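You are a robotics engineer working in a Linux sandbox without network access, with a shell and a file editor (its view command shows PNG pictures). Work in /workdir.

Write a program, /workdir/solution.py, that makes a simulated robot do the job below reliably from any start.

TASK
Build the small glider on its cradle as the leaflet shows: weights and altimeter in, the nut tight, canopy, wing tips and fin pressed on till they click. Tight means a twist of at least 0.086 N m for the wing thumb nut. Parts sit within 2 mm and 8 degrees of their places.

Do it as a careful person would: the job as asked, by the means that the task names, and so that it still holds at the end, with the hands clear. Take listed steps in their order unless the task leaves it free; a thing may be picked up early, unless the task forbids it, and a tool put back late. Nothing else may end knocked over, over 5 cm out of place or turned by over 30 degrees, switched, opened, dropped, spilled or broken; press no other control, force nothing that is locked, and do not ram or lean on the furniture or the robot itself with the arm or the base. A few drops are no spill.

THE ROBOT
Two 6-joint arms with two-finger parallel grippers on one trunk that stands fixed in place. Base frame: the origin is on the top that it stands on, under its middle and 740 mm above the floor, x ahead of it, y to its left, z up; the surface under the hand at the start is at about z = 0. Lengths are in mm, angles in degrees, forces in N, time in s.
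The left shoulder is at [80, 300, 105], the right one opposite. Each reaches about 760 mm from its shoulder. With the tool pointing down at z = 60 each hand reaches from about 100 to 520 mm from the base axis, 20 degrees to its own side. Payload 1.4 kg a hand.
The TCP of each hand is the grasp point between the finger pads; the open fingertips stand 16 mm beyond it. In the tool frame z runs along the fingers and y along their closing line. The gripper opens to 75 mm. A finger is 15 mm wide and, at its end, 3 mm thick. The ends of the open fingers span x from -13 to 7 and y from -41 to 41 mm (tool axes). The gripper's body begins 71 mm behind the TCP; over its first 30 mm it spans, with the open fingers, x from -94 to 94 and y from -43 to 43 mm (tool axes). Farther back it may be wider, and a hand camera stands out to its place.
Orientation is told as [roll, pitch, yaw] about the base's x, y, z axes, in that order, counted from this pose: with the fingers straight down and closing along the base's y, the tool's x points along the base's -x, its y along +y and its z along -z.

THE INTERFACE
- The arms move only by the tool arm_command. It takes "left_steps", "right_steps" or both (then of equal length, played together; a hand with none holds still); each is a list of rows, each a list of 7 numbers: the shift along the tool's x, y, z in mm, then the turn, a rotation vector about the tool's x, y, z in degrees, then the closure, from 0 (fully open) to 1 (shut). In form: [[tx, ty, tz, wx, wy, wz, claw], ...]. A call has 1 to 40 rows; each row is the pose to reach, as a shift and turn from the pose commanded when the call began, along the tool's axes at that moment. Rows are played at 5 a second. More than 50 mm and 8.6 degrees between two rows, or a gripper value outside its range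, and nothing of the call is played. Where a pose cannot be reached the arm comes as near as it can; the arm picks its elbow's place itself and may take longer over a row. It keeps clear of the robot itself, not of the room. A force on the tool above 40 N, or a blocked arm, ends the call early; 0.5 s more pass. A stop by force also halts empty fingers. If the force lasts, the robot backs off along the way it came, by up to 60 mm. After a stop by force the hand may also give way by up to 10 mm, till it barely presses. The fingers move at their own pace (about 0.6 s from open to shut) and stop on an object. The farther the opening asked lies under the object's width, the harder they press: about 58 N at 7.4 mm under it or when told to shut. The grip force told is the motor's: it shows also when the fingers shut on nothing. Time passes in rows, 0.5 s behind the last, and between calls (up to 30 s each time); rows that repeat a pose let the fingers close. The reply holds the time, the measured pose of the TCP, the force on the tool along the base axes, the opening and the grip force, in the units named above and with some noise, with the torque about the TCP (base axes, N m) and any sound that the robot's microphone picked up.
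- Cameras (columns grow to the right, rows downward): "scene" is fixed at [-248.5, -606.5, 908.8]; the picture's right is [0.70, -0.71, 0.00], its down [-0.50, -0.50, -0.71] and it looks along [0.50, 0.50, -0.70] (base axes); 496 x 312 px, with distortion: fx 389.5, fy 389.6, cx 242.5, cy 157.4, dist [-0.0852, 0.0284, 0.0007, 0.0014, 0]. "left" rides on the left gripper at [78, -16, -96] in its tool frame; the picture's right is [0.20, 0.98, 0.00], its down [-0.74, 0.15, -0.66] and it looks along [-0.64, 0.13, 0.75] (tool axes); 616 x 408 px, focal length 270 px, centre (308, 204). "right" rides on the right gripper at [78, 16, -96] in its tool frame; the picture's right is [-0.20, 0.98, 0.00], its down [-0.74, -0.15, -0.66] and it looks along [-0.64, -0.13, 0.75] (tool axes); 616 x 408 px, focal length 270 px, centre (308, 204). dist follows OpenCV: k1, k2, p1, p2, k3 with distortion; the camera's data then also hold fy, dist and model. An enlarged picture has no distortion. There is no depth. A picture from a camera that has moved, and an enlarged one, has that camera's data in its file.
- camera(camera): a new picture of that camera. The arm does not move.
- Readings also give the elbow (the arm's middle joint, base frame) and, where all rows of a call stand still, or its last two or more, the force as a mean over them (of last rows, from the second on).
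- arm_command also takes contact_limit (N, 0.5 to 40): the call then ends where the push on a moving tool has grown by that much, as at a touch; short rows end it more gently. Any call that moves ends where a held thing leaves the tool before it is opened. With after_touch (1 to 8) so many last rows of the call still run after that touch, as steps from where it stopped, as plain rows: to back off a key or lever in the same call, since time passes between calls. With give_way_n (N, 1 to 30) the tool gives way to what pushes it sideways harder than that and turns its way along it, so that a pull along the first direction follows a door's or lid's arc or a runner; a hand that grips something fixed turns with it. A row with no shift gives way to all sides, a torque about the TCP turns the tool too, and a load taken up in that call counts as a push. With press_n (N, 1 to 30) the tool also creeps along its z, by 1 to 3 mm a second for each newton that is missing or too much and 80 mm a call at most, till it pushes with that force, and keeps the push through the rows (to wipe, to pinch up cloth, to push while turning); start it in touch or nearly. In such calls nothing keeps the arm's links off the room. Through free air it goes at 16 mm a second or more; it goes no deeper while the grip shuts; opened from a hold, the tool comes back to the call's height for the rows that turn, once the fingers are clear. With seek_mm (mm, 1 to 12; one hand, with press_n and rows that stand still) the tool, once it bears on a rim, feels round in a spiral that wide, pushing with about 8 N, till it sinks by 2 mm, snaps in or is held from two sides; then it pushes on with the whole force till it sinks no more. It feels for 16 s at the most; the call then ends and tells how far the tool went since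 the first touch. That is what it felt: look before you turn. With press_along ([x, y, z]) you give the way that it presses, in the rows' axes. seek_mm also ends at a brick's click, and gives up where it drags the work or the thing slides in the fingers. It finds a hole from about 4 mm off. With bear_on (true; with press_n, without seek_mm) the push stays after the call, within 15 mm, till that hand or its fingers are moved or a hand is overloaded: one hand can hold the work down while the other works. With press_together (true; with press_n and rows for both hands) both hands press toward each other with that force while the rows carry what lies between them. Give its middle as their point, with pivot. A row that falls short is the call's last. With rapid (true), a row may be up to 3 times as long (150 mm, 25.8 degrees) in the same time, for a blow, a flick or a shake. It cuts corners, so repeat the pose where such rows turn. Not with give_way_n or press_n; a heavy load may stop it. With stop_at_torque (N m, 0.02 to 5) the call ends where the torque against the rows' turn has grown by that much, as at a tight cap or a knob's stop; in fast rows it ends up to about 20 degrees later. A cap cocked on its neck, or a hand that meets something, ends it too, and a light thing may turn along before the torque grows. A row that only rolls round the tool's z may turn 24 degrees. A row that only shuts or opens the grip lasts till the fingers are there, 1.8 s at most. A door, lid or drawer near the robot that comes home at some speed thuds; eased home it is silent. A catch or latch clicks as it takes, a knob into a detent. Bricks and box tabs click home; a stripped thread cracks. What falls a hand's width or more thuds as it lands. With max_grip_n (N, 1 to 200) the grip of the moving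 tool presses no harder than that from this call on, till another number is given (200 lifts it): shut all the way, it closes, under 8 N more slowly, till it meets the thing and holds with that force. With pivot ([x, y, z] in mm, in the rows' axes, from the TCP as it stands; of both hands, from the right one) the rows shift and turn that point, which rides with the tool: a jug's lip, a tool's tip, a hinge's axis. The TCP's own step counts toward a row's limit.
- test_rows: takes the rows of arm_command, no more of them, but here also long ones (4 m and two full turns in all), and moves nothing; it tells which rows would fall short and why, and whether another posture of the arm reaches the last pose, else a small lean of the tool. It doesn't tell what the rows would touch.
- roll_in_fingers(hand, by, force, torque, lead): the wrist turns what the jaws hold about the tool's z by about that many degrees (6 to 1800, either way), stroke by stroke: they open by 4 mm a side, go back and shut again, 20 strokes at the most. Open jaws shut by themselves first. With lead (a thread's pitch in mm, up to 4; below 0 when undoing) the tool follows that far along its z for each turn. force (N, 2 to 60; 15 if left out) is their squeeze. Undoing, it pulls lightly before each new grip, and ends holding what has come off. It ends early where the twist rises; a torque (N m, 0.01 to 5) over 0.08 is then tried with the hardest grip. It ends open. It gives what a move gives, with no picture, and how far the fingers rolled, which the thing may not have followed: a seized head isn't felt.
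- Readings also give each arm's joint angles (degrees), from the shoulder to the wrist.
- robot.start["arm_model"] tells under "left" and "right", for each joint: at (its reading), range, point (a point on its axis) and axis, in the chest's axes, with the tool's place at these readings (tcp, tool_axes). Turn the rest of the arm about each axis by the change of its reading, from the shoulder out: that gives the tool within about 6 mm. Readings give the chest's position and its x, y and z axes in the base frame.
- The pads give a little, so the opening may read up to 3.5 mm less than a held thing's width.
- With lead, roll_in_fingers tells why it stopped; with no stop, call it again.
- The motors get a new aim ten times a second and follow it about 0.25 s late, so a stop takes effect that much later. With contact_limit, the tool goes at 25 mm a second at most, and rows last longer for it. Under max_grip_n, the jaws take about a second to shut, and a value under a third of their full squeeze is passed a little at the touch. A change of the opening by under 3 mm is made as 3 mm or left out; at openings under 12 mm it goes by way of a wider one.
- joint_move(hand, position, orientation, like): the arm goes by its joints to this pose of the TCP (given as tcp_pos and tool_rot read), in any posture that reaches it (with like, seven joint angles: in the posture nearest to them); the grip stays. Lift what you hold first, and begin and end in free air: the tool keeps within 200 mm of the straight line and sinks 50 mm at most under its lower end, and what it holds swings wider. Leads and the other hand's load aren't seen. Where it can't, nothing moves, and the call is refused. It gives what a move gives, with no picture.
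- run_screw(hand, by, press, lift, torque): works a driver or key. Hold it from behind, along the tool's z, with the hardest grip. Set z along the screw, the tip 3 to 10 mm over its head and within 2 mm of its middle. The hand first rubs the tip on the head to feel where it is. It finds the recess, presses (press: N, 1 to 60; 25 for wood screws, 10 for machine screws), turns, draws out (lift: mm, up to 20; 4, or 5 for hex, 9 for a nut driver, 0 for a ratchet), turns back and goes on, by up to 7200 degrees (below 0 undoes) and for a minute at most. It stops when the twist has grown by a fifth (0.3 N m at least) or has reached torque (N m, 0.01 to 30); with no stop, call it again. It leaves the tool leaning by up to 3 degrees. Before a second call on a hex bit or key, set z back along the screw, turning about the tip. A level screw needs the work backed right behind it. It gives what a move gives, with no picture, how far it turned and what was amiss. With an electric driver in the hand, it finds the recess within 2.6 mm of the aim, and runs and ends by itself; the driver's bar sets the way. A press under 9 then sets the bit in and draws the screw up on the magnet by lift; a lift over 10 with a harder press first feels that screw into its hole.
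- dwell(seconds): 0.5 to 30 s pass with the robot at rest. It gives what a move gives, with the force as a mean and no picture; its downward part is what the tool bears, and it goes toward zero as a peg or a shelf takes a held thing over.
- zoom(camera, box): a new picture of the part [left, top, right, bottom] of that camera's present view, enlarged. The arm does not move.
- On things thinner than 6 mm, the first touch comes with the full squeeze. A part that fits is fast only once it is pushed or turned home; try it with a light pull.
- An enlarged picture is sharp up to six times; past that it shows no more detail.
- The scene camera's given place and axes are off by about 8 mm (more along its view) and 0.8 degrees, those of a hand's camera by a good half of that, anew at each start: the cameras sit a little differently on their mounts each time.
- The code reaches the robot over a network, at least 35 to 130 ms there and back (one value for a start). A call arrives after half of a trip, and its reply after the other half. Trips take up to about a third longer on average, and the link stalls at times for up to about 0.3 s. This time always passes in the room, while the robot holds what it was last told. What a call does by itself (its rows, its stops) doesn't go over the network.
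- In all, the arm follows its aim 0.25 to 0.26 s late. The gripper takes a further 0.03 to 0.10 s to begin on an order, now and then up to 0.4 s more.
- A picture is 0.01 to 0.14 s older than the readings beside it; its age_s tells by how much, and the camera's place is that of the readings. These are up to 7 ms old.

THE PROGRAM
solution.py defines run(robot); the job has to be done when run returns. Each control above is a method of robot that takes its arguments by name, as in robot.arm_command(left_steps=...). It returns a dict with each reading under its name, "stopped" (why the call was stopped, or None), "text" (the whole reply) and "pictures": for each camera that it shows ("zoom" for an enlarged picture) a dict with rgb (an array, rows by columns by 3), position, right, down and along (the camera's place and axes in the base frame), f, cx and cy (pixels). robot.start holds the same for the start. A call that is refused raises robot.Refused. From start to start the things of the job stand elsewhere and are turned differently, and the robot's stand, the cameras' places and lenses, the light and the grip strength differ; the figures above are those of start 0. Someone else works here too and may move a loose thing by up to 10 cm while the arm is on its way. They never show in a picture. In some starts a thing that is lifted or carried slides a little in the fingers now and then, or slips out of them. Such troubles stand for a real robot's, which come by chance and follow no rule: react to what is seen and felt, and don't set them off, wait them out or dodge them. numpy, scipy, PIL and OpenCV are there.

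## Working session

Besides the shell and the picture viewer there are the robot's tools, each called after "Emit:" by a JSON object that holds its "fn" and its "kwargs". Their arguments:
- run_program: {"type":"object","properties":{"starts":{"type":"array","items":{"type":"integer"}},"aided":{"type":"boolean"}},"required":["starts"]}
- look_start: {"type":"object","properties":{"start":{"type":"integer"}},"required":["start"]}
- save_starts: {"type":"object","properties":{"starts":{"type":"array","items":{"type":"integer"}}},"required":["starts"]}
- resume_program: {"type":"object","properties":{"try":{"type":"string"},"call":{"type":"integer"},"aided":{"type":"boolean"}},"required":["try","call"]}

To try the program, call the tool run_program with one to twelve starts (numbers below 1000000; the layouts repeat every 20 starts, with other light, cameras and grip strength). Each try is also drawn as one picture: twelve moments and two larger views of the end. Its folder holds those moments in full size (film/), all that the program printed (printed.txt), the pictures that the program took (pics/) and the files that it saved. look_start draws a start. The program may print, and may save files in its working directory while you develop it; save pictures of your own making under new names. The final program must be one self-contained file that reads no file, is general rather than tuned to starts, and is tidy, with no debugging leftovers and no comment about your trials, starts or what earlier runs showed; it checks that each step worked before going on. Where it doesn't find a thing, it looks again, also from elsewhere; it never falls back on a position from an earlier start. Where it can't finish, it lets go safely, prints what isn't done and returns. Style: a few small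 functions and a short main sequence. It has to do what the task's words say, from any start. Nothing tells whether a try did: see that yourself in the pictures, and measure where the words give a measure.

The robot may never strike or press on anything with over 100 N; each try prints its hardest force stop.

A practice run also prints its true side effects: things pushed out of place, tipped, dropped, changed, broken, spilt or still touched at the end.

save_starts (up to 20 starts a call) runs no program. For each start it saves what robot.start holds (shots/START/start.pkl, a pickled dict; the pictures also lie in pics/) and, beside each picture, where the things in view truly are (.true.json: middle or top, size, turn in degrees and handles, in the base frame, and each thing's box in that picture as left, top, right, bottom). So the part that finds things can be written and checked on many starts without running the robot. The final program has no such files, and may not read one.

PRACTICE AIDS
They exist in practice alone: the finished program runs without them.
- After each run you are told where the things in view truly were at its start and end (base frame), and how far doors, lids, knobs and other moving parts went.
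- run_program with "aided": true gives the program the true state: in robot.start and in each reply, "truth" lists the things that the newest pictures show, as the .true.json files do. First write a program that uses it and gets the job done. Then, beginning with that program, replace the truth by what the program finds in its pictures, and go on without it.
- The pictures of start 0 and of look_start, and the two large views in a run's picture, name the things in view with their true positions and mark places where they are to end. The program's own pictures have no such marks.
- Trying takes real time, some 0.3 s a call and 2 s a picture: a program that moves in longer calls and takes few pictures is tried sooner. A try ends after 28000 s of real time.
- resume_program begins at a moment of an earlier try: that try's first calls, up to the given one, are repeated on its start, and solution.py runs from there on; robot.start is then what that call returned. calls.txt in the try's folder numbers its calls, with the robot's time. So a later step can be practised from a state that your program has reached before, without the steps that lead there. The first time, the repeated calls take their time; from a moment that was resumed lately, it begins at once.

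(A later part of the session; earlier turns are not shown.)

```bash
cd /workdir; ls; wc -l src/*
```

```text
__pycache__
arm0.py
ba.pkl
ba.py
ba2.py
build.py
dev.py
ed.py
fr.py
g.py
glider.py
kin.py
model0.py
old
pf.py
pics
rec.py
rect.py
runs
sheet.py
shots
show.py
solution.py
src
start0
t.py
tab.py
tplan.py
vis.py
  198 src/a_geom.py
  199 src/b_kit.py
  173 src/c_pic.py
  161 src/d_arm.py
  188 src/e_see.py
  122 src/f_plan.py
  105 src/g_move.py
  181 src/h_skills.py
   24 src/i_main.py
   68 src/z_dev.py
 1419 total
```

```bash
cd /workdir; cat src/a_geom.py src/b_kit.py
```

```text
"""Builds the small glider on its cradle, guided by the two hand cameras.

Lengths are in mm and angles in degrees. Poses are 4x4 matrices in the frame of the rigging board: its origin lies on
the table under the middle of the fuselage, x runs to the tail and z up. A step is a shift and a rotation vector.
"""
import itertools
from dataclasses import dataclass

import cv2
import numpy as np
from numpy.linalg import inv, norm
from scipy.spatial import ConvexHull
from scipy.spatial.transform import Rotation

X, Y, Z = np.eye(3)
STILL = np.zeros(6)


class Setback(Exception):
    """Something did not go as planned; the step has to be taken up again."""


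# ------------------------------------------------------------------------------------------------------------- poses

def unit(v):
    return v / np.maximum(norm(v, axis=-1, keepdims=True), 1e-12)


def pose(shift=(0, 0, 0), turn=(0, 0, 0)):
    shift, turn = np.broadcast_arrays(np.array(shift, float), np.array(turn, float))
    T = np.tile(np.eye(4), shift.shape[:-1] + (1, 1))
    T[..., :3, :3] = Rotation.from_rotvec(np.radians(turn).reshape(-1, 3)).as_matrix().reshape(turn.shape + (3,))
    T[..., :3, 3] = shift
    return T


def turned(axis, angle):
    return pose(turn=np.multiply.outer(angle, axis))


def frame(origin, x, y, z):
    T = pose(origin)
    T[:3, :3] = Rotation.from_matrix(np.transpose([x, y, z])).as_matrix()
    return T


def raised(T, height):
    return pose(np.multiply.outer(height, Z)) @ T


def apply(T, points):
    return points @ np.swapaxes(T[..., :3, :3], -1, -2) + T[..., None, :3, 3]


def nudged(T, step):
    """The pose after a step along the outer axes, turned about its own origin."""
    out = pose(turn=step[..., 3:]) @ T
    out[..., :3, 3] = T[..., :3, 3] + step[..., :3]
    return out


def step_between(A, B):
    R = B[..., :3, :3] @ np.swapaxes(A[..., :3, :3], -1, -2)
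    turn = np.degrees(Rotation.from_matrix(R.reshape(-1, 3, 3)).as_rotvec()).reshape(R.shape[:-1])
    return np.concatenate([B[..., :3, 3] - A[..., :3, 3], turn], -1)


def spread(shift, turn):
    return np.repeat([shift, turn], 3).astype(float)


# ------------------------------------------------------------------------------------------------------------ shapes

HUES = dict(red=(0, 13, 0.4), orange=(19, 13, 0.5), brass=(62, 34, 0.3), tan=(33, 16, 0.25), yellow=(50, 14, 0.4),
            green=(120, 25, 0.3), teal=(176, 16, 0.25), blue=(220, 22, 0.3))  # hue, half width, least saturation
COLOURS = ["line", "plain", "printed", "dark", *HUES]


class Solid:
    """The convex hull of some points, grown by a fillet. Only the edges of exact solids are matched in pictures."""

    def __init__(self, points, colour, fillet=0.0, exact=True):
        self.points, self.colour, self.fillet = np.array(points, float), colour, fillet
        hull = ConvexHull(self.points)
        normals = hull.equations[:, :3]
        self.planes = np.unique(hull.equations.round(5), axis=0) - [0, 0, 0, fillet]
        self.edges = [(*np.delete(face, k), normals[i], normals[j])
                      for i, face in enumerate(hull.simplices) for k, j in enumerate(hull.neighbors[i])
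                      if i < j and normals[i] @ normals[j] < 0.99995]
        self.exact = exact
        self.low, self.high = self.points.min(0) - fillet, self.points.max(0) + fillet
        self.corners = self.points + 0.8 * fillet * np.sign(self.points - (self.low + self.high) / 2)
        self.faces = hull.simplices

    def skin(self, spacing):
        """Points all over the surface."""
        points = [self.corners]
        for face in self.corners[self.faces]:
            n = int(np.ptp(face, axis=0).max() / spacing) + 1
            points.append(np.array([(i, j, n - i - j) for i in range(n + 1) for j in range(n + 1 - i)]) @ face / n)
        points = np.vstack(points)
        return points[np.unique((points / spacing).round(), axis=0, return_index=True)[1]]


class Mark:
    """A line on an upper face: the rim of a hole or a change of colour."""
    colour, fillet, exact, planes = "line", 0.0, True, None

    def __init__(self, points, closed=True):
        self.points = np.array(points, float)
        self.edges = [(i, (i + 1) % len(points), Z, Z) for i in range(len(points) - (not closed))]


class Shape:
    def __init__(self, pieces):
        rows = [(p.points[a], p.points[b], n, m, p.fillet, COLOURS.index(p.colour), p.exact)
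                for p in pieces for a, b, n, m in p.edges]
        self.a, self.b, self.n1, self.n2, self.fillet, self.colour, self.exact = map(np.array, zip(*rows))
        self.crease = (((self.n1 * self.n2).sum(1) < 0.8) & (self.fillet < 0.9)) | (self.colour == 0)
        self.solids = [p for p in pieces if p.planes is not None]
        self.corners = np.vstack([p.corners for p in self.solids])
        self.low, self.high = self.corners.min(0), self.corners.max(0)
        self.middle = (self.low + self.high) / 2

    def distance(self, points, reach):
        """How far the points lie outside the shape, up to the reach."""
        out = np.full(points.shape[:-1], float(reach))
        near = ((points > self.low - reach) & (points < self.high + reach)).all(-1)
        points, found = points[near], out[near]
        for solid in self.solids if len(points) else ():
            i = np.flatnonzero(((points > solid.low - reach) & (points < solid.high + reach)).all(1))
            found[i] = np.minimum(found[i], (points[i] @ solid.planes[:, :3].T + solid.planes[:, 3]).max(1))
        out[near] = found
        return out

    def hides(self, eye, points, margin):
        """Which points lie behind the shape, grown by the margin, as seen from the eye."""
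        hidden = np.zeros(len(points), bool)
        lengths, rays = norm(points - eye, axis=1), unit(points - eye)
        to = np.array([(p.low + p.high) / 2 for p in self.solids]) - eye
        radii = np.array([norm(p.high - p.low) / 2 for p in self.solids]) + 2 * abs(margin)
        along = rays @ to.T
        near = ((to ** 2).sum(1) - along ** 2 < radii ** 2) & (along - radii < lengths[:, None])
        for k in np.flatnonzero(near.any(0)):
            i, planes = np.flatnonzero(near[:, k] & ~hidden), self.solids[k].planes
            slope = rays[i] @ planes[:, :3].T
            growth = margin - 0.45 * self.solids[k].fillet
            t = -(planes[:, :3] @ eye + planes[:, 3] - growth) / np.where(abs(slope) < 1e-9, 1e-9, slope)
            enter, leave = np.where(slope < 0, t, 0).max(1), np.where(slope < 0, np.inf, t).min(1)
            hidden[i] = enter < np.minimum(leave, lengths[i])
        return hidden

    def outline(self, eye, spacing):
        """Points along the edges that face the eye, about so many radians apart."""
        a, b = self.a, self.b
        ray = (a + b) / 2 - eye
        facing1, facing2 = -(self.n1 * unit(ray)).sum(1), -(self.n2 * unit(ray)).sum(1)
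        rim = (facing1 > 0) != (facing2 > 0)
        mirroring = (self.colour == COLOURS.index("teal")) & (np.maximum(facing1, facing2) < 0.3)
        shown = self.exact & ((rim & ~mirroring) | ((facing1 > 0) & self.crease))
        side = np.cross(b - a, ray)
        count = np.minimum(norm(side, axis=1) / (ray ** 2).sum(1) / spacing, 150) * shown
        total = np.cumsum(count)
        marks = np.arange(0.5, total[-1])
        e = np.searchsorted(total, marks)
        t = (total[e] - marks) / count[e]
        mean, side = unit(self.n1 + self.n2)[e], unit(side)[e]
        side *= np.sign((side * mean).sum(1) + 1e-9)[:, None]
        point = a[e] + t[:, None] * (b - a)[e] + self.fillet[e, None] * np.where(rim[e, None], side, mean)
        return dict(point=point, along=unit(b - a)[e], out=side, colour=self.colour[e], rim=rim[e])


def box(x, y, z, colour, fillet=0.3, exact=True):
    return Solid(list(itertools.product(*[(min(v) + fillet, max(v) - fillet) for v in (x, y, z)])), colour, fillet, exact)


def ring(x, y, z, radius, count=24):
    angles = np.arange(count) * 2 * np.pi / count
    return np.c_[x + radius * np.cos(angles), y + radius * np.sin(angles), np.full(count, z)]


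def drum(height, radius, colour, fillet=0.2):
    return Solid(np.r_[ring(0, 0, fillet, radius - fillet), ring(0, 0, height - fillet, radius - fillet)], colour, fillet)


def pin(x, y, foot, top, radius):
    levels = (foot, radius), (top - 1.1 * radius, radius), (top, 0.45 * radius)
    return Solid(np.vstack([ring(x, y, z, r, 12) for z, r in levels]), "plain")


def mirrored(points):
    return [(x, side * y, z) for x, y, z in points for side in (1, -1)]


def oblong(x, y, z):
    return Mark([(x[0], y[0], z), (x[1], y[0], z), (x[1], y[1], z), (x[0], y[1], z)])


# ----------------------------------------------------------------------------------------------------------- the kit

BOARD_X, BOARD_Y, BOARD_TOP = (-205, 325), (-470, 530), 9.0


def floor_height(points):
    x, y = points[..., 0], points[..., 1]
    return BOARD_TOP * ((x > BOARD_X[0]) & (x < BOARD_X[1]) & (y > BOARD_Y[0]) & (y < BOARD_Y[1]))


def board_shape():
    pieces = [box((-193.2, -181.1), (-11.9, 11.9), (9, 45.6), "blue"), box((181.4, 192.4), (-7.7, 7.7), (9, 55.7), "blue"),
              oblong(BOARD_X, BOARD_Y, BOARD_TOP), box((-156, -114), (-275, -265), (9, 19), "tan", exact=False),
              box((-142, -128), (-117, -103), (9, 19), "tan", exact=False)]
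    pieces += [box((x - 0.5, x + 0.5), BOARD_Y, (0, BOARD_TOP), "tan", exact=False) for x in BOARD_X]
    pieces += [box(BOARD_X, (y - 0.5, y + 0.5), (0, BOARD_TOP), "tan", exact=False) for y in BOARD_Y]
    for x, floor, top, inner in (((-144.3, -126.2), 34, 47, 15.6), ((-38.9, -20.8), 34, 47, 15.6), ((109.5, 127.7), 51, 58, 5.1)):
        pieces.append(box(x, (-29.85, 29.85), (9, floor), "blue"))
        pieces += [box(x, (side * inner, side * 29.85), (floor, top), "blue") for side in (1, -1)]
    for side, tip in ((1, 330.2), (-1, -345.2)):
        pieces += [box((-59.9, -20.2), (side * 152.1, side * 175.7), (9, 74), "blue"),
                   box((45, 115), -265 + side * np.array([105, 115]), (9, 23), "tan"),
                   box((25, 95), 220 + side * np.array([40, 50]), (9, 23), "tan"),
                   box((-87, -43), (tip - 8, tip + 8), (9, 19), "tan", exact=False),
                   box((-72, -46), tip + side * np.array([70, 78]), (9, 44), "tan", exact=False)]
    return Shape(pieces)


def leaflet_shape():
    return Shape([Solid([(x, y, z) for y in (105, 525) for x, z in ((130, 9), (322, 9), (255, 276), (235, 276))], "printed", exact=False)])


def mast_shape():
    return Shape([Solid(np.r_[ring(0, 0, 0, radius, 8), ring(0, 0, top, radius, 8)], "dark", exact=False) for radius, top in ((55, 25), (28, 700))])


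def fuselage_shape():
    body = [(-70.45, 12.5, 35.5), (-70.45, 12.5, 72.8), (-9.1, 12.5, 72.8), (-12.1, 12.5, 35.5), (28.15, 12.5, 49.35), (28.15, 12.5, 60.1)]
    nose = [(-154.5, 12.5, 35.5), (-154.5, 12.5, 59.5), (-178.5, 4.5, 48.5), (-178.5, 4.5, 44.5)]
    boom = np.r_[ring(54.6, 0, 29.6, 3.35, 16), ring(54.6, 0, 134.6, 3.35, 16)][:, ::-1]
    return Shape([box((-149.65, -76.6), (-10.56, 10.56), (52, 56), "tan", 0.7), oblong((-105.4, -82.8), (-6.2, 6.2), 56),
                  Mark(ring(-137.1, 0, 56, 6.35)), Mark(ring(-119.2, 0, 56, 6.35)),
                  box((-156, -69), (-14, 14), (34, 52), "plain", 1.5, exact=False),
                  Solid(mirrored(body), "plain", 1.5), Solid(mirrored(nose), "plain", 1.5, exact=False), Solid(boom, "dark"),
                  pin(-34, 0, 74.3, 95.25, 2.5), pin(-56, 0, 74.3, 81.35, 2), box((131.65, 180), (-9, 9), (57.1, 60.7), "dark"),
                  pin(143.6, 0, 60.7, 71.2, 2), pin(167.6, 0, 60.7, 71.2, 2)])


def wing_shape():
    profile = [(-29, 0), (-29, 1.9), (-22, 6.3), (-10, 7.45), (8, 5.95), (29, 0.8), (29, 0)]
    pieces = [box((-29, 29), (-16, 16), (0, 7.35), "plain"), Mark(ring(-16, 0, 7.35, 2.38)), Mark(ring(6, 0, 7.35, 2.87))]
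    for side in (1, -1):
        pieces += [Solid([(x, side * y, z) for x, z in profile for y in (16, 155.8)], "yellow"),
                   box((-29, 29), (side * 155.8, side * 180), (0, 4.2), "plain")]
        pieces += [pin(x, side * 168.1, 4.2, 11.4, 2) for x in (-13, 13)]
        pieces += [Mark([(x, side * y, z + 0.05) for x, z in profile[1:-1]], closed=False) for y in (100, 117.8)]
    return Shape(pieces)


def tip_shape(colour, side):
    root = [(-28, 1.75), (27.3, 1.75), (-25, 6.4), (-12, 9.55), (27.3, 2.95)]
    end = [(-8.1, 34), (25.4, 34), (-6.1, 36.85), (1.9, 38.75), (25.4, 35.2)]
    blade = [(x, side * y, z) for y, section in ((11.35, root), (94.9, end)) for x, z in section]
    return Shape([box((-28, 28), (-side * 11.5, side * 11.35), (0, 8.45), colour), Solid(blade, colour),
                  Mark(ring(13, 0, 8.45, 2.33)), Mark(ring(-13, 0, 8.45, 2.33))])


def tailplane_shape():
    plate = mirrored([(x, y, z) for x, y in ((-24, 9.9), (-4.1, 80), (24, 80)) for z in (0, 2.6)])
    return Shape([Solid(plate, "yellow"), Mark(ring(12, 0, 2.6, 2.3)), Mark(ring(-12, 0, 2.6, 2.3))])


def fin_shape():
    blade = mirrored([(-23.9, 1.43, 8.8), (23.7, 1.43, 8.8), (6.1, 1.43, 67.7), (28.75, 1.43, 67.7)])
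    return Shape([box((-24, 24), (-6.5, 6.5), (0, 8.8), "orange"), Solid(blade, "orange")])


def canopy_shape():
    profile = [(-39.15, 1.2), (39.15, 1.2), (-39.15, 8.15), (-34, 14.7), (-23, 17.15), (0, 18.8), (39.15, 19.85)]
    return Shape([Solid(mirrored([(x, 12.4, z) for x, z in profile]), "teal", 1.2)])


def nut_shape():
    wheel = np.vstack([ring(0, 0, z, radius) for z, radius in ((5, 11), (11.6, 11), (12.1, 10.4))])
    return Shape([Solid(wheel, "orange", 0.9), drum(4.2, 6.95, "orange"), Mark(ring(0, 0, 13, 2.8))])


def weight_shape():
    return Shape([Solid(np.vstack([ring(0, 0, z, r) for z, r in ((0, 4.9), (1, 5.9), (25, 5.9), (26, 4.9))]), "brass")])


def finger_shape(side):
    """A finger in the tool's frame, with its inner face at y = 0."""
    sections = [(16, -6.5, 5.3, 5.3, 2.7), (-13.2, -28.2, 9.2, 7.7, 6), (-50, -58, 1.2, 9.2, 20), (-66, -94, 2, 9.2, 25)]
    rings = [[(back, 0, z), (front, 0, z), (back, side * thick, z), (outer, side * thick, z)] for z, back, front, outer, thick in sections]
    return Shape([Solid(a + b, "dark", exact=k < 2) for k, (a, b) in enumerate(zip(rings, rings[1:]))])


FINGERS = {side: finger_shape(side) for side in (1, -1)}
HAND_BODY = Shape([box((-94, 10), (-45, 45), (-101, -68), "dark", exact=False),
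                   box((-80, -8), (-36, 36), (-215, -101), "dark", exact=False)])


@dataclass
class Grasp:
    tool: np.ndarray  # the tool's pose in the thing's frame
    width: float
    cost: float


def pinches(point, closing, approach, width, most_lean=40, cants=(0,), depths=(4,), cost=0.0):
    """Grasps that reach as far as the point. They lean about the closing line, or cant it against the thing."""
    grasps = []
    for side, lean, cant, depth in itertools.product((1, -1), range(-most_lean, most_lean + 1, 5), cants, depths):
        back = depth * np.cos(np.radians(lean)) + 6 * abs(np.sin(np.radians(lean)))
        place = frame(point - back * approach, np.cross(side * closing, approach), side * closing, approach)
        tool = place @ turned(X, cant) @ turned(Y, lean) @ pose((0.6, 0, depth - 16))
        price = cost + (lean / 25) ** 2 + (cant / 8) ** 2 + (max(depths) - depth) / 3
        grasps.append(Grasp(tool, width * np.cos(np.radians(cant)), price))
    return grasps


@dataclass(eq=False)
class Thing:
    name: str
    shape: Shape
    pose: np.ndarray = None
    slack: np.ndarray = None  # how far it may have left that pose, as a step
    colour: str = None
    grasps: list = ()
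    twins: np.ndarray = None  # the moves of its own frame that leave it looking the same
    rests: list = ()  # the ways it can lie, as turns from upright
    seat: np.ndarray = None  # its place in the frame of the thing that carries it
    carrier: "Thing" = None
    entry: float = 0.0  # how far above its seat it first meets its hole or pins
    drop: float = 0.0  # how far above its seat it is let go
    aside: float = 0.0  # how far along x it keeps off its place on the way in
    clicks: bool = False
    sighting: tuple = None  # the last picture in which it was found

    def lying(self, rest, place, yaw):
        """Its pose when it lies on the board or the table with its middle over the place."""
        T = turned(Z, yaw) @ rest @ pose(-self.shape.middle)
        return pose((*place[:2], floor_height(place) - apply(T, self.shape.corners)[:, 2].min())) @ T

    @property
    def middle(self):
        return apply(self.pose, self.shape.middle[None])[0]

    @property
    def goal(self):
        return self.carrier.pose @ self.seat


LYING = np.array([1.5, 1.5, 0.15, 0.2, 0.2, 3.0])
MOUNTED = np.array([0.6, 0.6, 0.3, 0.4, 0.2, 0.3])
HELD = spread(0.7, 1.5)


def twins(height, count, flips=True):
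    turns = turned(Z, np.arange(count) * 360 / count)
    return np.concatenate([turns, turns @ pose((0, 0, height), 180 * X)]) if flips else turns


def make_kit():
    """The fixtures, and the parts in the leaflet's order. Parts that stand loose have no pose until they are found."""
    fuselage = Thing("fuselage", fuselage_shape(), pose(), MOUNTED)
    fixtures = [Thing("board", board_shape(), pose(), STILL), Thing("leaflet", leaflet_shape(), pose(), STILL), fuselage]
    upright, on_side, on_end, alone = pose(), turned(X, 90), turned(Y, 90), pose()[None]

    def part(name, colour, shape, grasps, seat, entry, home=None, carrier=fuselage, rests=(upright,), twins=alone, **more):
        home = None if home is None else pose(home)
        return Thing(name, shape, home, LYING, colour, grasps, twins, rests, pose(seat), carrier, entry, **more)

    def weight(name, x):
        grasps = pinches(15 * Z, Y, -Z, 12, 55, depths=(4, 1.5))
        return part(name, "brass", weight_shape(), grasps, (x, 0, 40), 16,
                    rests=(upright, on_end), twins=twins(26, 24), drop=5)

    def tip(colour, side, y):
        return part(colour + " wing tip", colour, tip_shape(colour, side), pinches(1.2 * Z, X, -Z, 56, 25),
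                    (0, side * 168.1, 4.2), 7.2, (-65.1, y, 19.1), wing, clicks=True)

    altimeter = part("altimeter", "red", Shape([box((-11.1, 11.1), (-5.7, 5.7), (0, 26), "red", 0.7)]),
                     pinches(15 * Z, Y, -Z, 11.4, 55) + pinches(15 * Z, X, -Z, 22.2, 55, cost=1), (-94.1, 0, 40), 16,
                     rests=(upright, on_side, on_end), twins=twins(26, 2), drop=5)
    canopy = part("canopy", "teal", canopy_shape(), pinches(6 * Z, Y, -Z, 27.5), (-113.1, 0, 52), 22, aside=-1.5, clicks=True)
    wing = part("wing", "yellow", wing_shape(), pinches(1.2 * Z, X, -Z, 58, 30), (-40, 0, 74.3), 21, (80, -265, 23))
    washer = part("washer", "dark", Shape([drum(5.05, 11.05, "dark"), Mark(ring(0, 0, 5.05, 2.85))]),
                  pinches(0.2 * Z, Y, -Z, 22, 30), (-34, 0, 81.65), 13.6, (-135.1, -110, 19.05), twins=twins(5.05, 24), drop=2)
    nut = part("nut", "orange", nut_shape(), pinches(3 * Z, Y, -Z, 24, 45), (-34, 0, 86.7), 8.5, twins=twins(13, 36, False))
    tailplane = part("tailplane", "yellow", tailplane_shape(), pinches(-3 * Z, X, -Z, 48, 35, cants=range(-16, 17, 4)),
                     (155.6, 0, 60.7), 10.5, (60, 220, 23), drop=3)
    fin = part("fin", "orange", fin_shape(), pinches(18 * Z, Y, -Z, 2.9, 50), (155.6, 0, 63.3), 7.9,
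               (-135.1, -269.9, 19), clicks=True)
    return fixtures, [weight("front weight", -137.1), weight("rear weight", -119.2), altimeter, canopy, wing, washer, nut,
                      tip("green", 1, 330.2), tip("red", -1, -345.2), tailplane, fin]
```

```bash
cd /workdir; cat src/c_pic.py src/d_arm.py
```

```text
# ---------------------------------------------------------------------------------------------------------- pictures

class Picture:
    def __init__(self, data, grey=None):
        self.f, self.centre = data["f"], np.array([data["cx"], data["cy"]]) - 0.5
        self.read = frame(data["position"], data["right"], data["down"], data["along"])
        self.rgb, self.size = data["rgb"], np.array(data["rgb"].shape[1::-1])
        smooth = cv2.GaussianBlur(self.rgb.astype(np.float32), (0, 0), 0.7)
        self.log = np.log(smooth + 30)
        self.grey = self.white_balance(smooth) if grey is None else grey
        hue, saturation, value = cv2.split(cv2.cvtColor(smooth / self.grey, cv2.COLOR_RGB2HSV))
        masks = [np.ones_like(hue)] * 3 + [np.clip((0.75 - value) / 0.2, 0, 1)]
        for middle, width, least in HUES.values():
            off = abs((hue - middle + 180) % 360 - 180)
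            masks.append(np.clip((width - off) / 6 + 0.5, 0, 1) * np.clip((saturation - least) / 0.15 + 0.5, 0, 1) * (value > 0.15))
        self.masks = np.array(masks)

    @staticmethod
    def white_balance(smooth):
        pixels = smooth[::4, ::4].reshape(-1, 3)
        top = pixels.max(1)
        dull = (pixels.min(1) > 0.6 * top) & (top >= np.percentile(top, 40))
        return np.median(pixels[dull] if dull.any() else pixels, axis=0) + 1

    def project(self, points):
        return points[..., :2] / np.maximum(points[..., 2:], 1.0) * self.f + self.centre

    def ray(self, uv):
        return unit(np.r_[(uv - self.centre) / self.f, 1])

    def inside(self, uv, border=4):
        return ((uv > border) & (uv < self.size - 1 - border)).all(-1)

    def lookup(self, maps, colour, uv):
        u, v = np.moveaxis(np.clip(np.rint(uv), 0, self.size - 1).astype(int), -1, 0)
        return maps[colour, v, u]

    def silhouette(self, solids, T):
        """The pixels that solids cover at a pose in the camera's frame."""
        canvas = np.zeros(self.size[::-1], np.uint8)
        for solid in solids:
            corners = apply(T, solid.corners)
            if corners[:, 2].min() > 8:
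                hull = cv2.convexHull(np.clip(self.project(corners) * 8, -1e5, 1e5).round().astype(np.int32))
                cv2.fillConvexPoly(canvas, hull, 1, shift=3)
        return canvas

    def edges_near(self, uv, normal, colour, reach):
        """Offsets and strengths of the picture's edges along each normal."""
        steps = np.arange(-reach - 2, reach + 3.0)
        line = uv[:, None] + steps[:, None] * normal[:, None]
        across = normal[:, None, ::-1] * [1, -1]
        profile = sum(cv2.remap(self.log, (line + k * across).astype(np.float32), None, cv2.INTER_LINEAR,
                                borderMode=cv2.BORDER_REPLICATE) for k in (-1.5, 0, 1.5)) / 3
        slope = norm(profile[:, 2:] - profile[:, :-2], axis=2)
        before, here, after = slope[:, :-2], slope[:, 1:-1], slope[:, 2:]
        offset = steps[2:-2] + np.clip((after - before) / np.maximum(2 * (2 * here - before - after), 1e-6), -0.5, 0.5)
        strength = np.maximum(here - 0.035, 0)
        strength = strength / (strength + 0.1) * ((here > before) & (here >= after))
        own = self.lookup(self.masks, colour[:, None], line[:, 2:-2] - 2.5 * normal[:, None])
        return offset, strength * (0.2 + 0.8 * own)


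def visible_edges(picture, camera, shape, T, blockers, spacing=6):
    """Samples of a shape's visible edges. 'pull' tells how a shift of each moves it across its edge in the picture."""
    s = shape.outline((inv(T) @ camera)[:3, 3], spacing / picture.f)
    local, view = s["point"], inv(camera) @ T
    s["point"], s["seen"] = apply(T, local), apply(view, local)
    s["uv"] = picture.project(s["seen"])
    keep = np.flatnonzero((s["seen"][:, 2] > 30) & (s["seen"][:, 2] < 650) & picture.inside(s["uv"]))
    for other, U, margin in [(shape, T, -0.15), *blockers]:
        if len(keep):
            V = inv(U)
            keep = keep[~other.hides((V @ camera)[:3, 3], apply(V, s["point"][keep]), margin)]
    s = {key: values[keep] for key, values in s.items()}
    along, out = (picture.project(s["seen"] + 0.2 * s[key] @ view[:3, :3].T) - s["uv"] for key in ("along", "out"))
    normal = unit(along[:, ::-1] * [1, -1])
    s["normal"] = normal * np.where((normal * out).sum(1) < 0, -1, 1)[:, None]
    s["scale"] = picture.f / s["seen"][:, 2]
    deeper = -(s["normal"] * s["seen"][:, :2]).sum(1) / s["seen"][:, 2]
    s["pull"] = np.c_[s["normal"], deeper] * s["scale"][:, None] @ camera[:3, :3].T
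    return s


def sensitivity(samples, T):
    """How a step of the pose T moves the samples across their edges."""
    return np.c_[samples["pull"], np.radians(np.cross(samples["point"] - T[:3, 3], samples["pull"]))]


def match(offset, strength, expected, sigma):
    """A soft choice among the edges on each normal: their mean offset, and how sure that match is."""
    weight = strength * np.exp(-0.5 * ((offset - expected[:, None]) / sigma[:, None]) ** 2)
    total = weight.sum(1)
    return (weight * offset).sum(1) / (total + 1e-12), total / (total + 0.15)


def hunt(picture, camera, covariance, points, colours):
    """The camera pose, drawn from a wide prior, that puts the points on the borders of their colours."""
    borders = np.zeros_like(picture.masks)
    for colour in np.unique(colours):
        mask = cv2.medianBlur((picture.masks[colour] > 0.5).astype(np.uint8), 3)
        borders[colour] = sum(cv2.distanceTransform(m, cv2.DIST_L2, 3) for m in (mask, 1 - mask))
    random, mean, prior = np.random.default_rng(0), STILL, inv(covariance)
    chosen = random.permutation(len(points))[:250]
    points, colours = points[chosen], colours[chosen]
    for count, cap in zip((6000, 2000, 1500, *[800] * 7), (40, 30, 25, 20, 15, 12, 9, 7, 5, 4)):
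        steps = random.multivariate_normal(mean, covariance, count)
        uv = picture.project(apply(inv(nudged(camera, steps)), points))
        cost = np.minimum(picture.lookup(borders, colours, uv) / cap, 1)
        shaded = (picture.lookup(picture.masks, COLOURS.index("dark"), uv) > 0.5) & (colours != COLOURS.index("dark"))
        cost = np.where(picture.inside(uv), np.where(shaded, np.minimum(cost, 0.7), cost), 0.7).mean(1)
        best = steps[np.argsort(cost + 0.002 * (steps @ prior * steps).sum(1))[:50]]
        mean, covariance = best[:25].mean(0), 1.3 * np.cov(best.T) + 0.03 * covariance
    return nudged(camera, mean)


def fit(pictures, camera, covariance, things, blockers, levels, start=None, held=None, places=None):
    """Fits the camera's pose and the things' poses to the edges in pictures taken from one place.

    The held thing and the blockers ride with the camera. Returns the camera's pose and its covariance, and the
    poses of the things.
    """
    count = 6 + 6 * len(things)
    prior = np.diag(1 / np.maximum(np.concatenate([np.ones(6)] + [t.slack for t in things]), 0.01) ** 2)
    prior[:6, :6] = inv(covariance)
    x = np.zeros(count)
    x[:6] = 0 if start is None else step_between(camera, start)
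    for k, (thing, T) in enumerate(zip(things, places or ()), 1):
        x[6 * k:6 * k + 6] = step_between(thing.pose, camera @ inv(start) @ T if thing is held else T)

    def poses():
        eye = nudged(camera, x[:6])
        ride = eye @ inv(camera)
        return eye, ride, [(ride if t is held else np.eye(4)) @ nudged(t.pose, d) for t, d in zip(things, x[6:].reshape(-1, 6))]

    for level in levels:
        eye, ride, places = poses()
        batches = []
        for picture, (k, thing) in itertools.product(pictures, enumerate(things)):
            others = [(t.shape, T, 0.0) for t, T in zip(things, places) if t is not thing]
            s = visible_edges(picture, eye, thing.shape, places[k], others + [(b, ride @ U, m) for b, U, m in blockers])
            if len(s["uv"]):
                J = np.zeros((len(s["uv"]), count))
                J[:, :6], J[:, 6 + 6 * k:12 + 6 * k] = -sensitivity(s, eye) * (thing is not held), sensitivity(s, places[k])
                sigma = np.clip(level * s["scale"], 0.8, 12)
                edges = picture.edges_near(s["uv"], s["normal"], s["colour"], int(2.5 * sigma.max()) + 1)
                batches.append((J, *edges, sigma, sigma ** 2 + (0.3 * s["scale"]) ** 2))
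        change, hessian = np.zeros(count), prior
        for _ in range(5):
            hessian, gradient = prior.copy(), -prior @ x
            for J, offset, strength, sigma, variance in batches:
                residual, sure = match(offset, strength, J @ change, sigma)
                hessian += J.T @ (J * (sure / variance)[:, None])
                gradient += J.T @ (residual * sure / variance)
            change = np.linalg.solve(hessian, gradient)
        x += change
    eye, _, places = poses()
    return eye, inv(hessian)[:6, :6], places


def agreement(pictures, camera, shape, T, blockers):
    """The share of a shape's outline that the pictures show where it should be, and the number of samples."""
    found = []
    for picture in pictures:
        s = visible_edges(picture, camera, shape, T, blockers, spacing=3)
        if len(s["uv"]):
            sigma = np.maximum(0.4 * s["scale"], 1.0)
            offset, strength = picture.edges_near(s["uv"], s["normal"], s["colour"], int(2 * sigma.max()) + 1)
            near = (strength * (abs(offset) < 1.5 * sigma[:, None])).max(1)
            found += list(np.minimum(near / 0.35, 1)[s["rim"]])
    return np.mean(found or [0.0]), len(found)


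# ---------------------------------------------------------------------------------------------------------- the arms

SHOULDER, UPPER_ARM, FOREARM, FOREARM_BEND, WRIST = 20.0, 264.0, 252.25, 13.76, 74.0
TOOL = pose(turn=180 * Y) @ pose((44, 0, 166.3))
LOWEST, HIGHEST = np.array([-145, -88, 22, -88, 2, -118]), np.array([145, 118, 175, 88, 178, 118])
STIFFNESS = np.radians([80, 80, 80, 10, 10, 10]) * 1000  # N mm per degree
SHAKE = np.array([0.6, 0, 1, -1, 1, 0.8])  # frees the joints from their friction while the tool nearly keeps its place
OPEN = 75.0


def forward(q):
    """The tool's pose for joint angles, from the arm's base axis at the height of its shoulder."""
    slopes = np.radians(np.cumsum(q[..., 1:4], -1) - [0, FOREARM_BEND, 0])
    links = np.array([UPPER_ARM, FOREARM, WRIST])
    wrist = np.multiply.outer(SHOULDER + np.sin(slopes) @ links, X) + np.multiply.outer(np.cos(slopes) @ links, Z)
    pitch = np.multiply.outer(q[..., 1:4].sum(-1) - 180, Y)
    return turned(Z, q[..., 0]) @ pose(wrist, pitch) @ turned(X, 90 - q[..., 4]) @ turned(Z, -q[..., 5]) @ TOOL


def inverse(T):
    """The joint angles for a pose of the tool; not numbers where the arm is too short."""
    W = T @ inv(TOOL)
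    bearing = np.degrees(np.arctan2(W[..., 1, 3], W[..., 0, 3]))
    W = turned(Z, -bearing) @ W
    pitch = np.arctan2(W[..., 0, 2], W[..., 2, 2])
    roll, yaw = np.arcsin(np.clip(-W[..., 1, 2], -1, 1)), np.arctan2(W[..., 1, 0], W[..., 1, 1])
    r, z = W[..., 0, 3] - SHOULDER + WRIST * np.sin(pitch), W[..., 2, 3] + WRIST * np.cos(pitch)
    cosine = (r * r + z * z - UPPER_ARM ** 2 - FOREARM ** 2) / (2 * UPPER_ARM * FOREARM)
    bend = np.arccos(np.where(abs(cosine) < 1, cosine, np.nan))
    shoulder = np.degrees(np.arctan2(r, z) - np.arctan2(FOREARM * np.sin(bend), UPPER_ARM + FOREARM * np.cos(bend)))
    elbow = np.degrees(bend) + FOREARM_BEND
    return np.stack([bearing, shoulder, elbow, 180 + np.degrees(pitch) - shoulder - elbow,
                     90 - np.degrees(roll), -np.degrees(yaw)], -1)


def joint_room(q):
    """How far the joints are from their nearest stop."""
    return np.nan_to_num(np.minimum(q - LOWEST, HIGHEST - q).min(-1), nan=-99)


def as_pose(step):
    return pose(step[..., :3], step[..., 3:])


class Calibration:
    """A Kalman filter on what lies between an arm's readings and the truth on the board."""
    OFFSETS, SAG, STAND, FLANGE, LOCAL = slice(0, 6), slice(6, 10), slice(10, 16), slice(16, 22), slice(22, 28)
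    LOCAL_SPREAD = spread(0.8, 0.3)

    def __init__(self, stand, stand_spread):
        self.x = np.zeros(28)
        self.x[self.STAND] = stand
        self.P = np.diag(np.r_[[2.5] * 6, [2] * 4, stand_spread, spread(1.5, 0.5), self.LOCAL_SPREAD] ** 2)
        self.last = np.zeros(6)

    @classmethod
    def bending(cls, q, x):
        slopes = np.sin(np.radians(np.cumsum(q[..., 1:4], -1) - [0, FOREARM_BEND, 0]))
        loads = np.stack([0.6 * slopes[..., 0] + 0.4 * slopes[..., 1], slopes[..., 1] - 1 + 0.3 * slopes[..., 2],
                          slopes[..., 2], np.cos(np.radians(q[..., 4]))], -1)
        return x[..., cls.OFFSETS] + (x[..., cls.SAG] * loads) @ np.eye(6)[1:5]

    def tool(self, q, x=None):
        x = self.x if x is None else x
        return as_pose(x[..., self.STAND]) @ forward(q + self.bending(q, x)) @ as_pose(x[..., self.FLANGE] + x[..., self.LOCAL])

    def joints(self, T):
        q = inverse(inv(as_pose(self.x[self.STAND])) @ T @ inv(as_pose(self.x[self.FLANGE] + self.x[self.LOCAL])))
        return q - self.bending(q - self.bending(q, self.x), self.x)

    def jacobian(self, q, mount):
        return step_between(self.tool(q) @ mount, self.tool(q, self.x + 0.01 * np.eye(28)) @ mount).T / 0.01

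    def predict(self, q, mount):
        """The camera's pose and its covariance. The local error is forgotten as the arm moves on."""
        keep = np.ones(28)
        keep[self.LOCAL] = kept = 0.95 * np.exp(-norm(q - self.last) / 25)
        self.x, self.P, self.last = self.x * keep, self.P * np.outer(keep, keep), q
        self.P[self.LOCAL, self.LOCAL] += np.diag((1 - kept ** 2) * self.LOCAL_SPREAD ** 2)
        H = self.jacobian(q, mount)
        return self.tool(q) @ mount, H @ self.P @ H.T

    def correct(self, q, mount, camera, covariance):
        start = self.x
        for _ in range(3):
            H = self.jacobian(q, mount)
            S = H @ self.P @ H.T
            gain = self.P @ H.T @ inv(S)
            self.x = start + gain @ (step_between(self.tool(q) @ mount, camera) + H @ (self.x - start))
        self.P = self.P - gain @ (S - covariance) @ gain.T


class Arm:
    def __init__(self, robot, side):
        self.robot, self.side, self.sign = robot, side, 1 if side == "left" else -1
        model = robot.start["arm_model"][side]
        self.base = pose(np.r_[model["point"][0][:2], model["point"][1][2]] + robot.start["chest position"])
        self.calibration = self.grey = None
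        self.held = self.grip = self.width = None
        self.lead = np.zeros(6)  # by how much the aim has to lead the joints, against their load
        self.opening = OPEN
        self.note(robot.start)
        self.aim = self.q
        self.mount = self.read_mount = inv(self.base @ self.read) @ Picture(robot.start["pictures"][side]).read

    def note(self, reply):
        self.reply = reply
        turn = Rotation.from_euler("xyz", reply[self.side + "_tool_rot"], degrees=True).as_rotvec(degrees=True)
        self.read = inv(self.base) @ pose(reply[self.side + "_tcp_pos"], turn) @ turned(Y, 180)
        self.q = inverse(self.read)
        self.gap, self.force = reply[self.side + "_finger_gap"], np.array(reply[self.side + "_force"])

    @property
    def tool(self):
        return self.calibration.tool(self.q)

    def joints(self, T):
        return self.calibration.joints(T)

    def room(self, T):
        """How far the joints stay from their stops at a pose of the tool; nothing on the other arm's ground."""
        across = self.sign * (self.calibration.x[Calibration.STAND][1] - T[..., 1, 3])
        return np.where(across < 470, joint_room(self.joints(T)), -99)

    def jump(self, q):
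        """Goes by the joints, which also makes the commanded pose known."""
        T = self.base @ forward(q) @ turned(Y, 180)
        angles = Rotation.from_matrix(T[:3, :3]).as_euler("xyz", degrees=True)
        self.note(self.robot.joint_move(hand=self.side, position=T[:3, 3].tolist(), orientation=angles.tolist()))
        self.aim = q

    def play(self, path, opening=None, **options):
        """Commands the joint angles of the path, a row for each."""
        self.opening = self.opening if opening is None else opening
        path = np.array(path)
        if joint_room(path).min() < -1:
            raise Setback("the arm cannot reach there")
        for first in range(0, len(path), 20):
            rows = step_between(np.eye(4), inv(forward(self.aim)) @ forward(path[first:first + 20]))
            rows = np.c_[rows, np.full(len(rows), 1 - self.opening / OPEN)]
            self.note(self.robot.arm_command(**{self.side + "_steps": rows.tolist()}, **options))
            self.aim = path[first + len(rows) - 1]
            if self.reply["stopped"]:
                self.aim = self.q
                raise Setback(self.reply["stopped"])

    def route(self, *points, pace=1.0):
        """Rows from the present aim through the given joint angles, eased in and out."""
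        points = np.array([self.aim, *points])
        fine = np.vstack([np.linspace(a, b, 12) for a, b in zip(points, points[1:])])
        steps = step_between(forward(fine[:-1]), forward(fine[1:]))
        way = np.r_[0, np.cumsum(np.maximum(norm(steps[:, :3], axis=1) / 40, norm(steps[:, 3:], axis=1) / 7.5) + 1e-6)] / pace
        speeds = np.minimum(np.minimum(ramp := np.arange(1, int(way[-1]) + 4), ramp[::-1]) / 2.5, 1)
        marks = np.cumsum(speeds) / speeds.sum() * way[-1]
        return np.transpose([np.interp(marks, way, angles) for angles in fine.T])

    def fingers(self, tool, margin):
        parts = [(shape, tool @ pose(side * self.gap / 2 * Y), margin) for side, shape in FINGERS.items()]
        return parts + [(HAND_BODY, tool, margin)]
```

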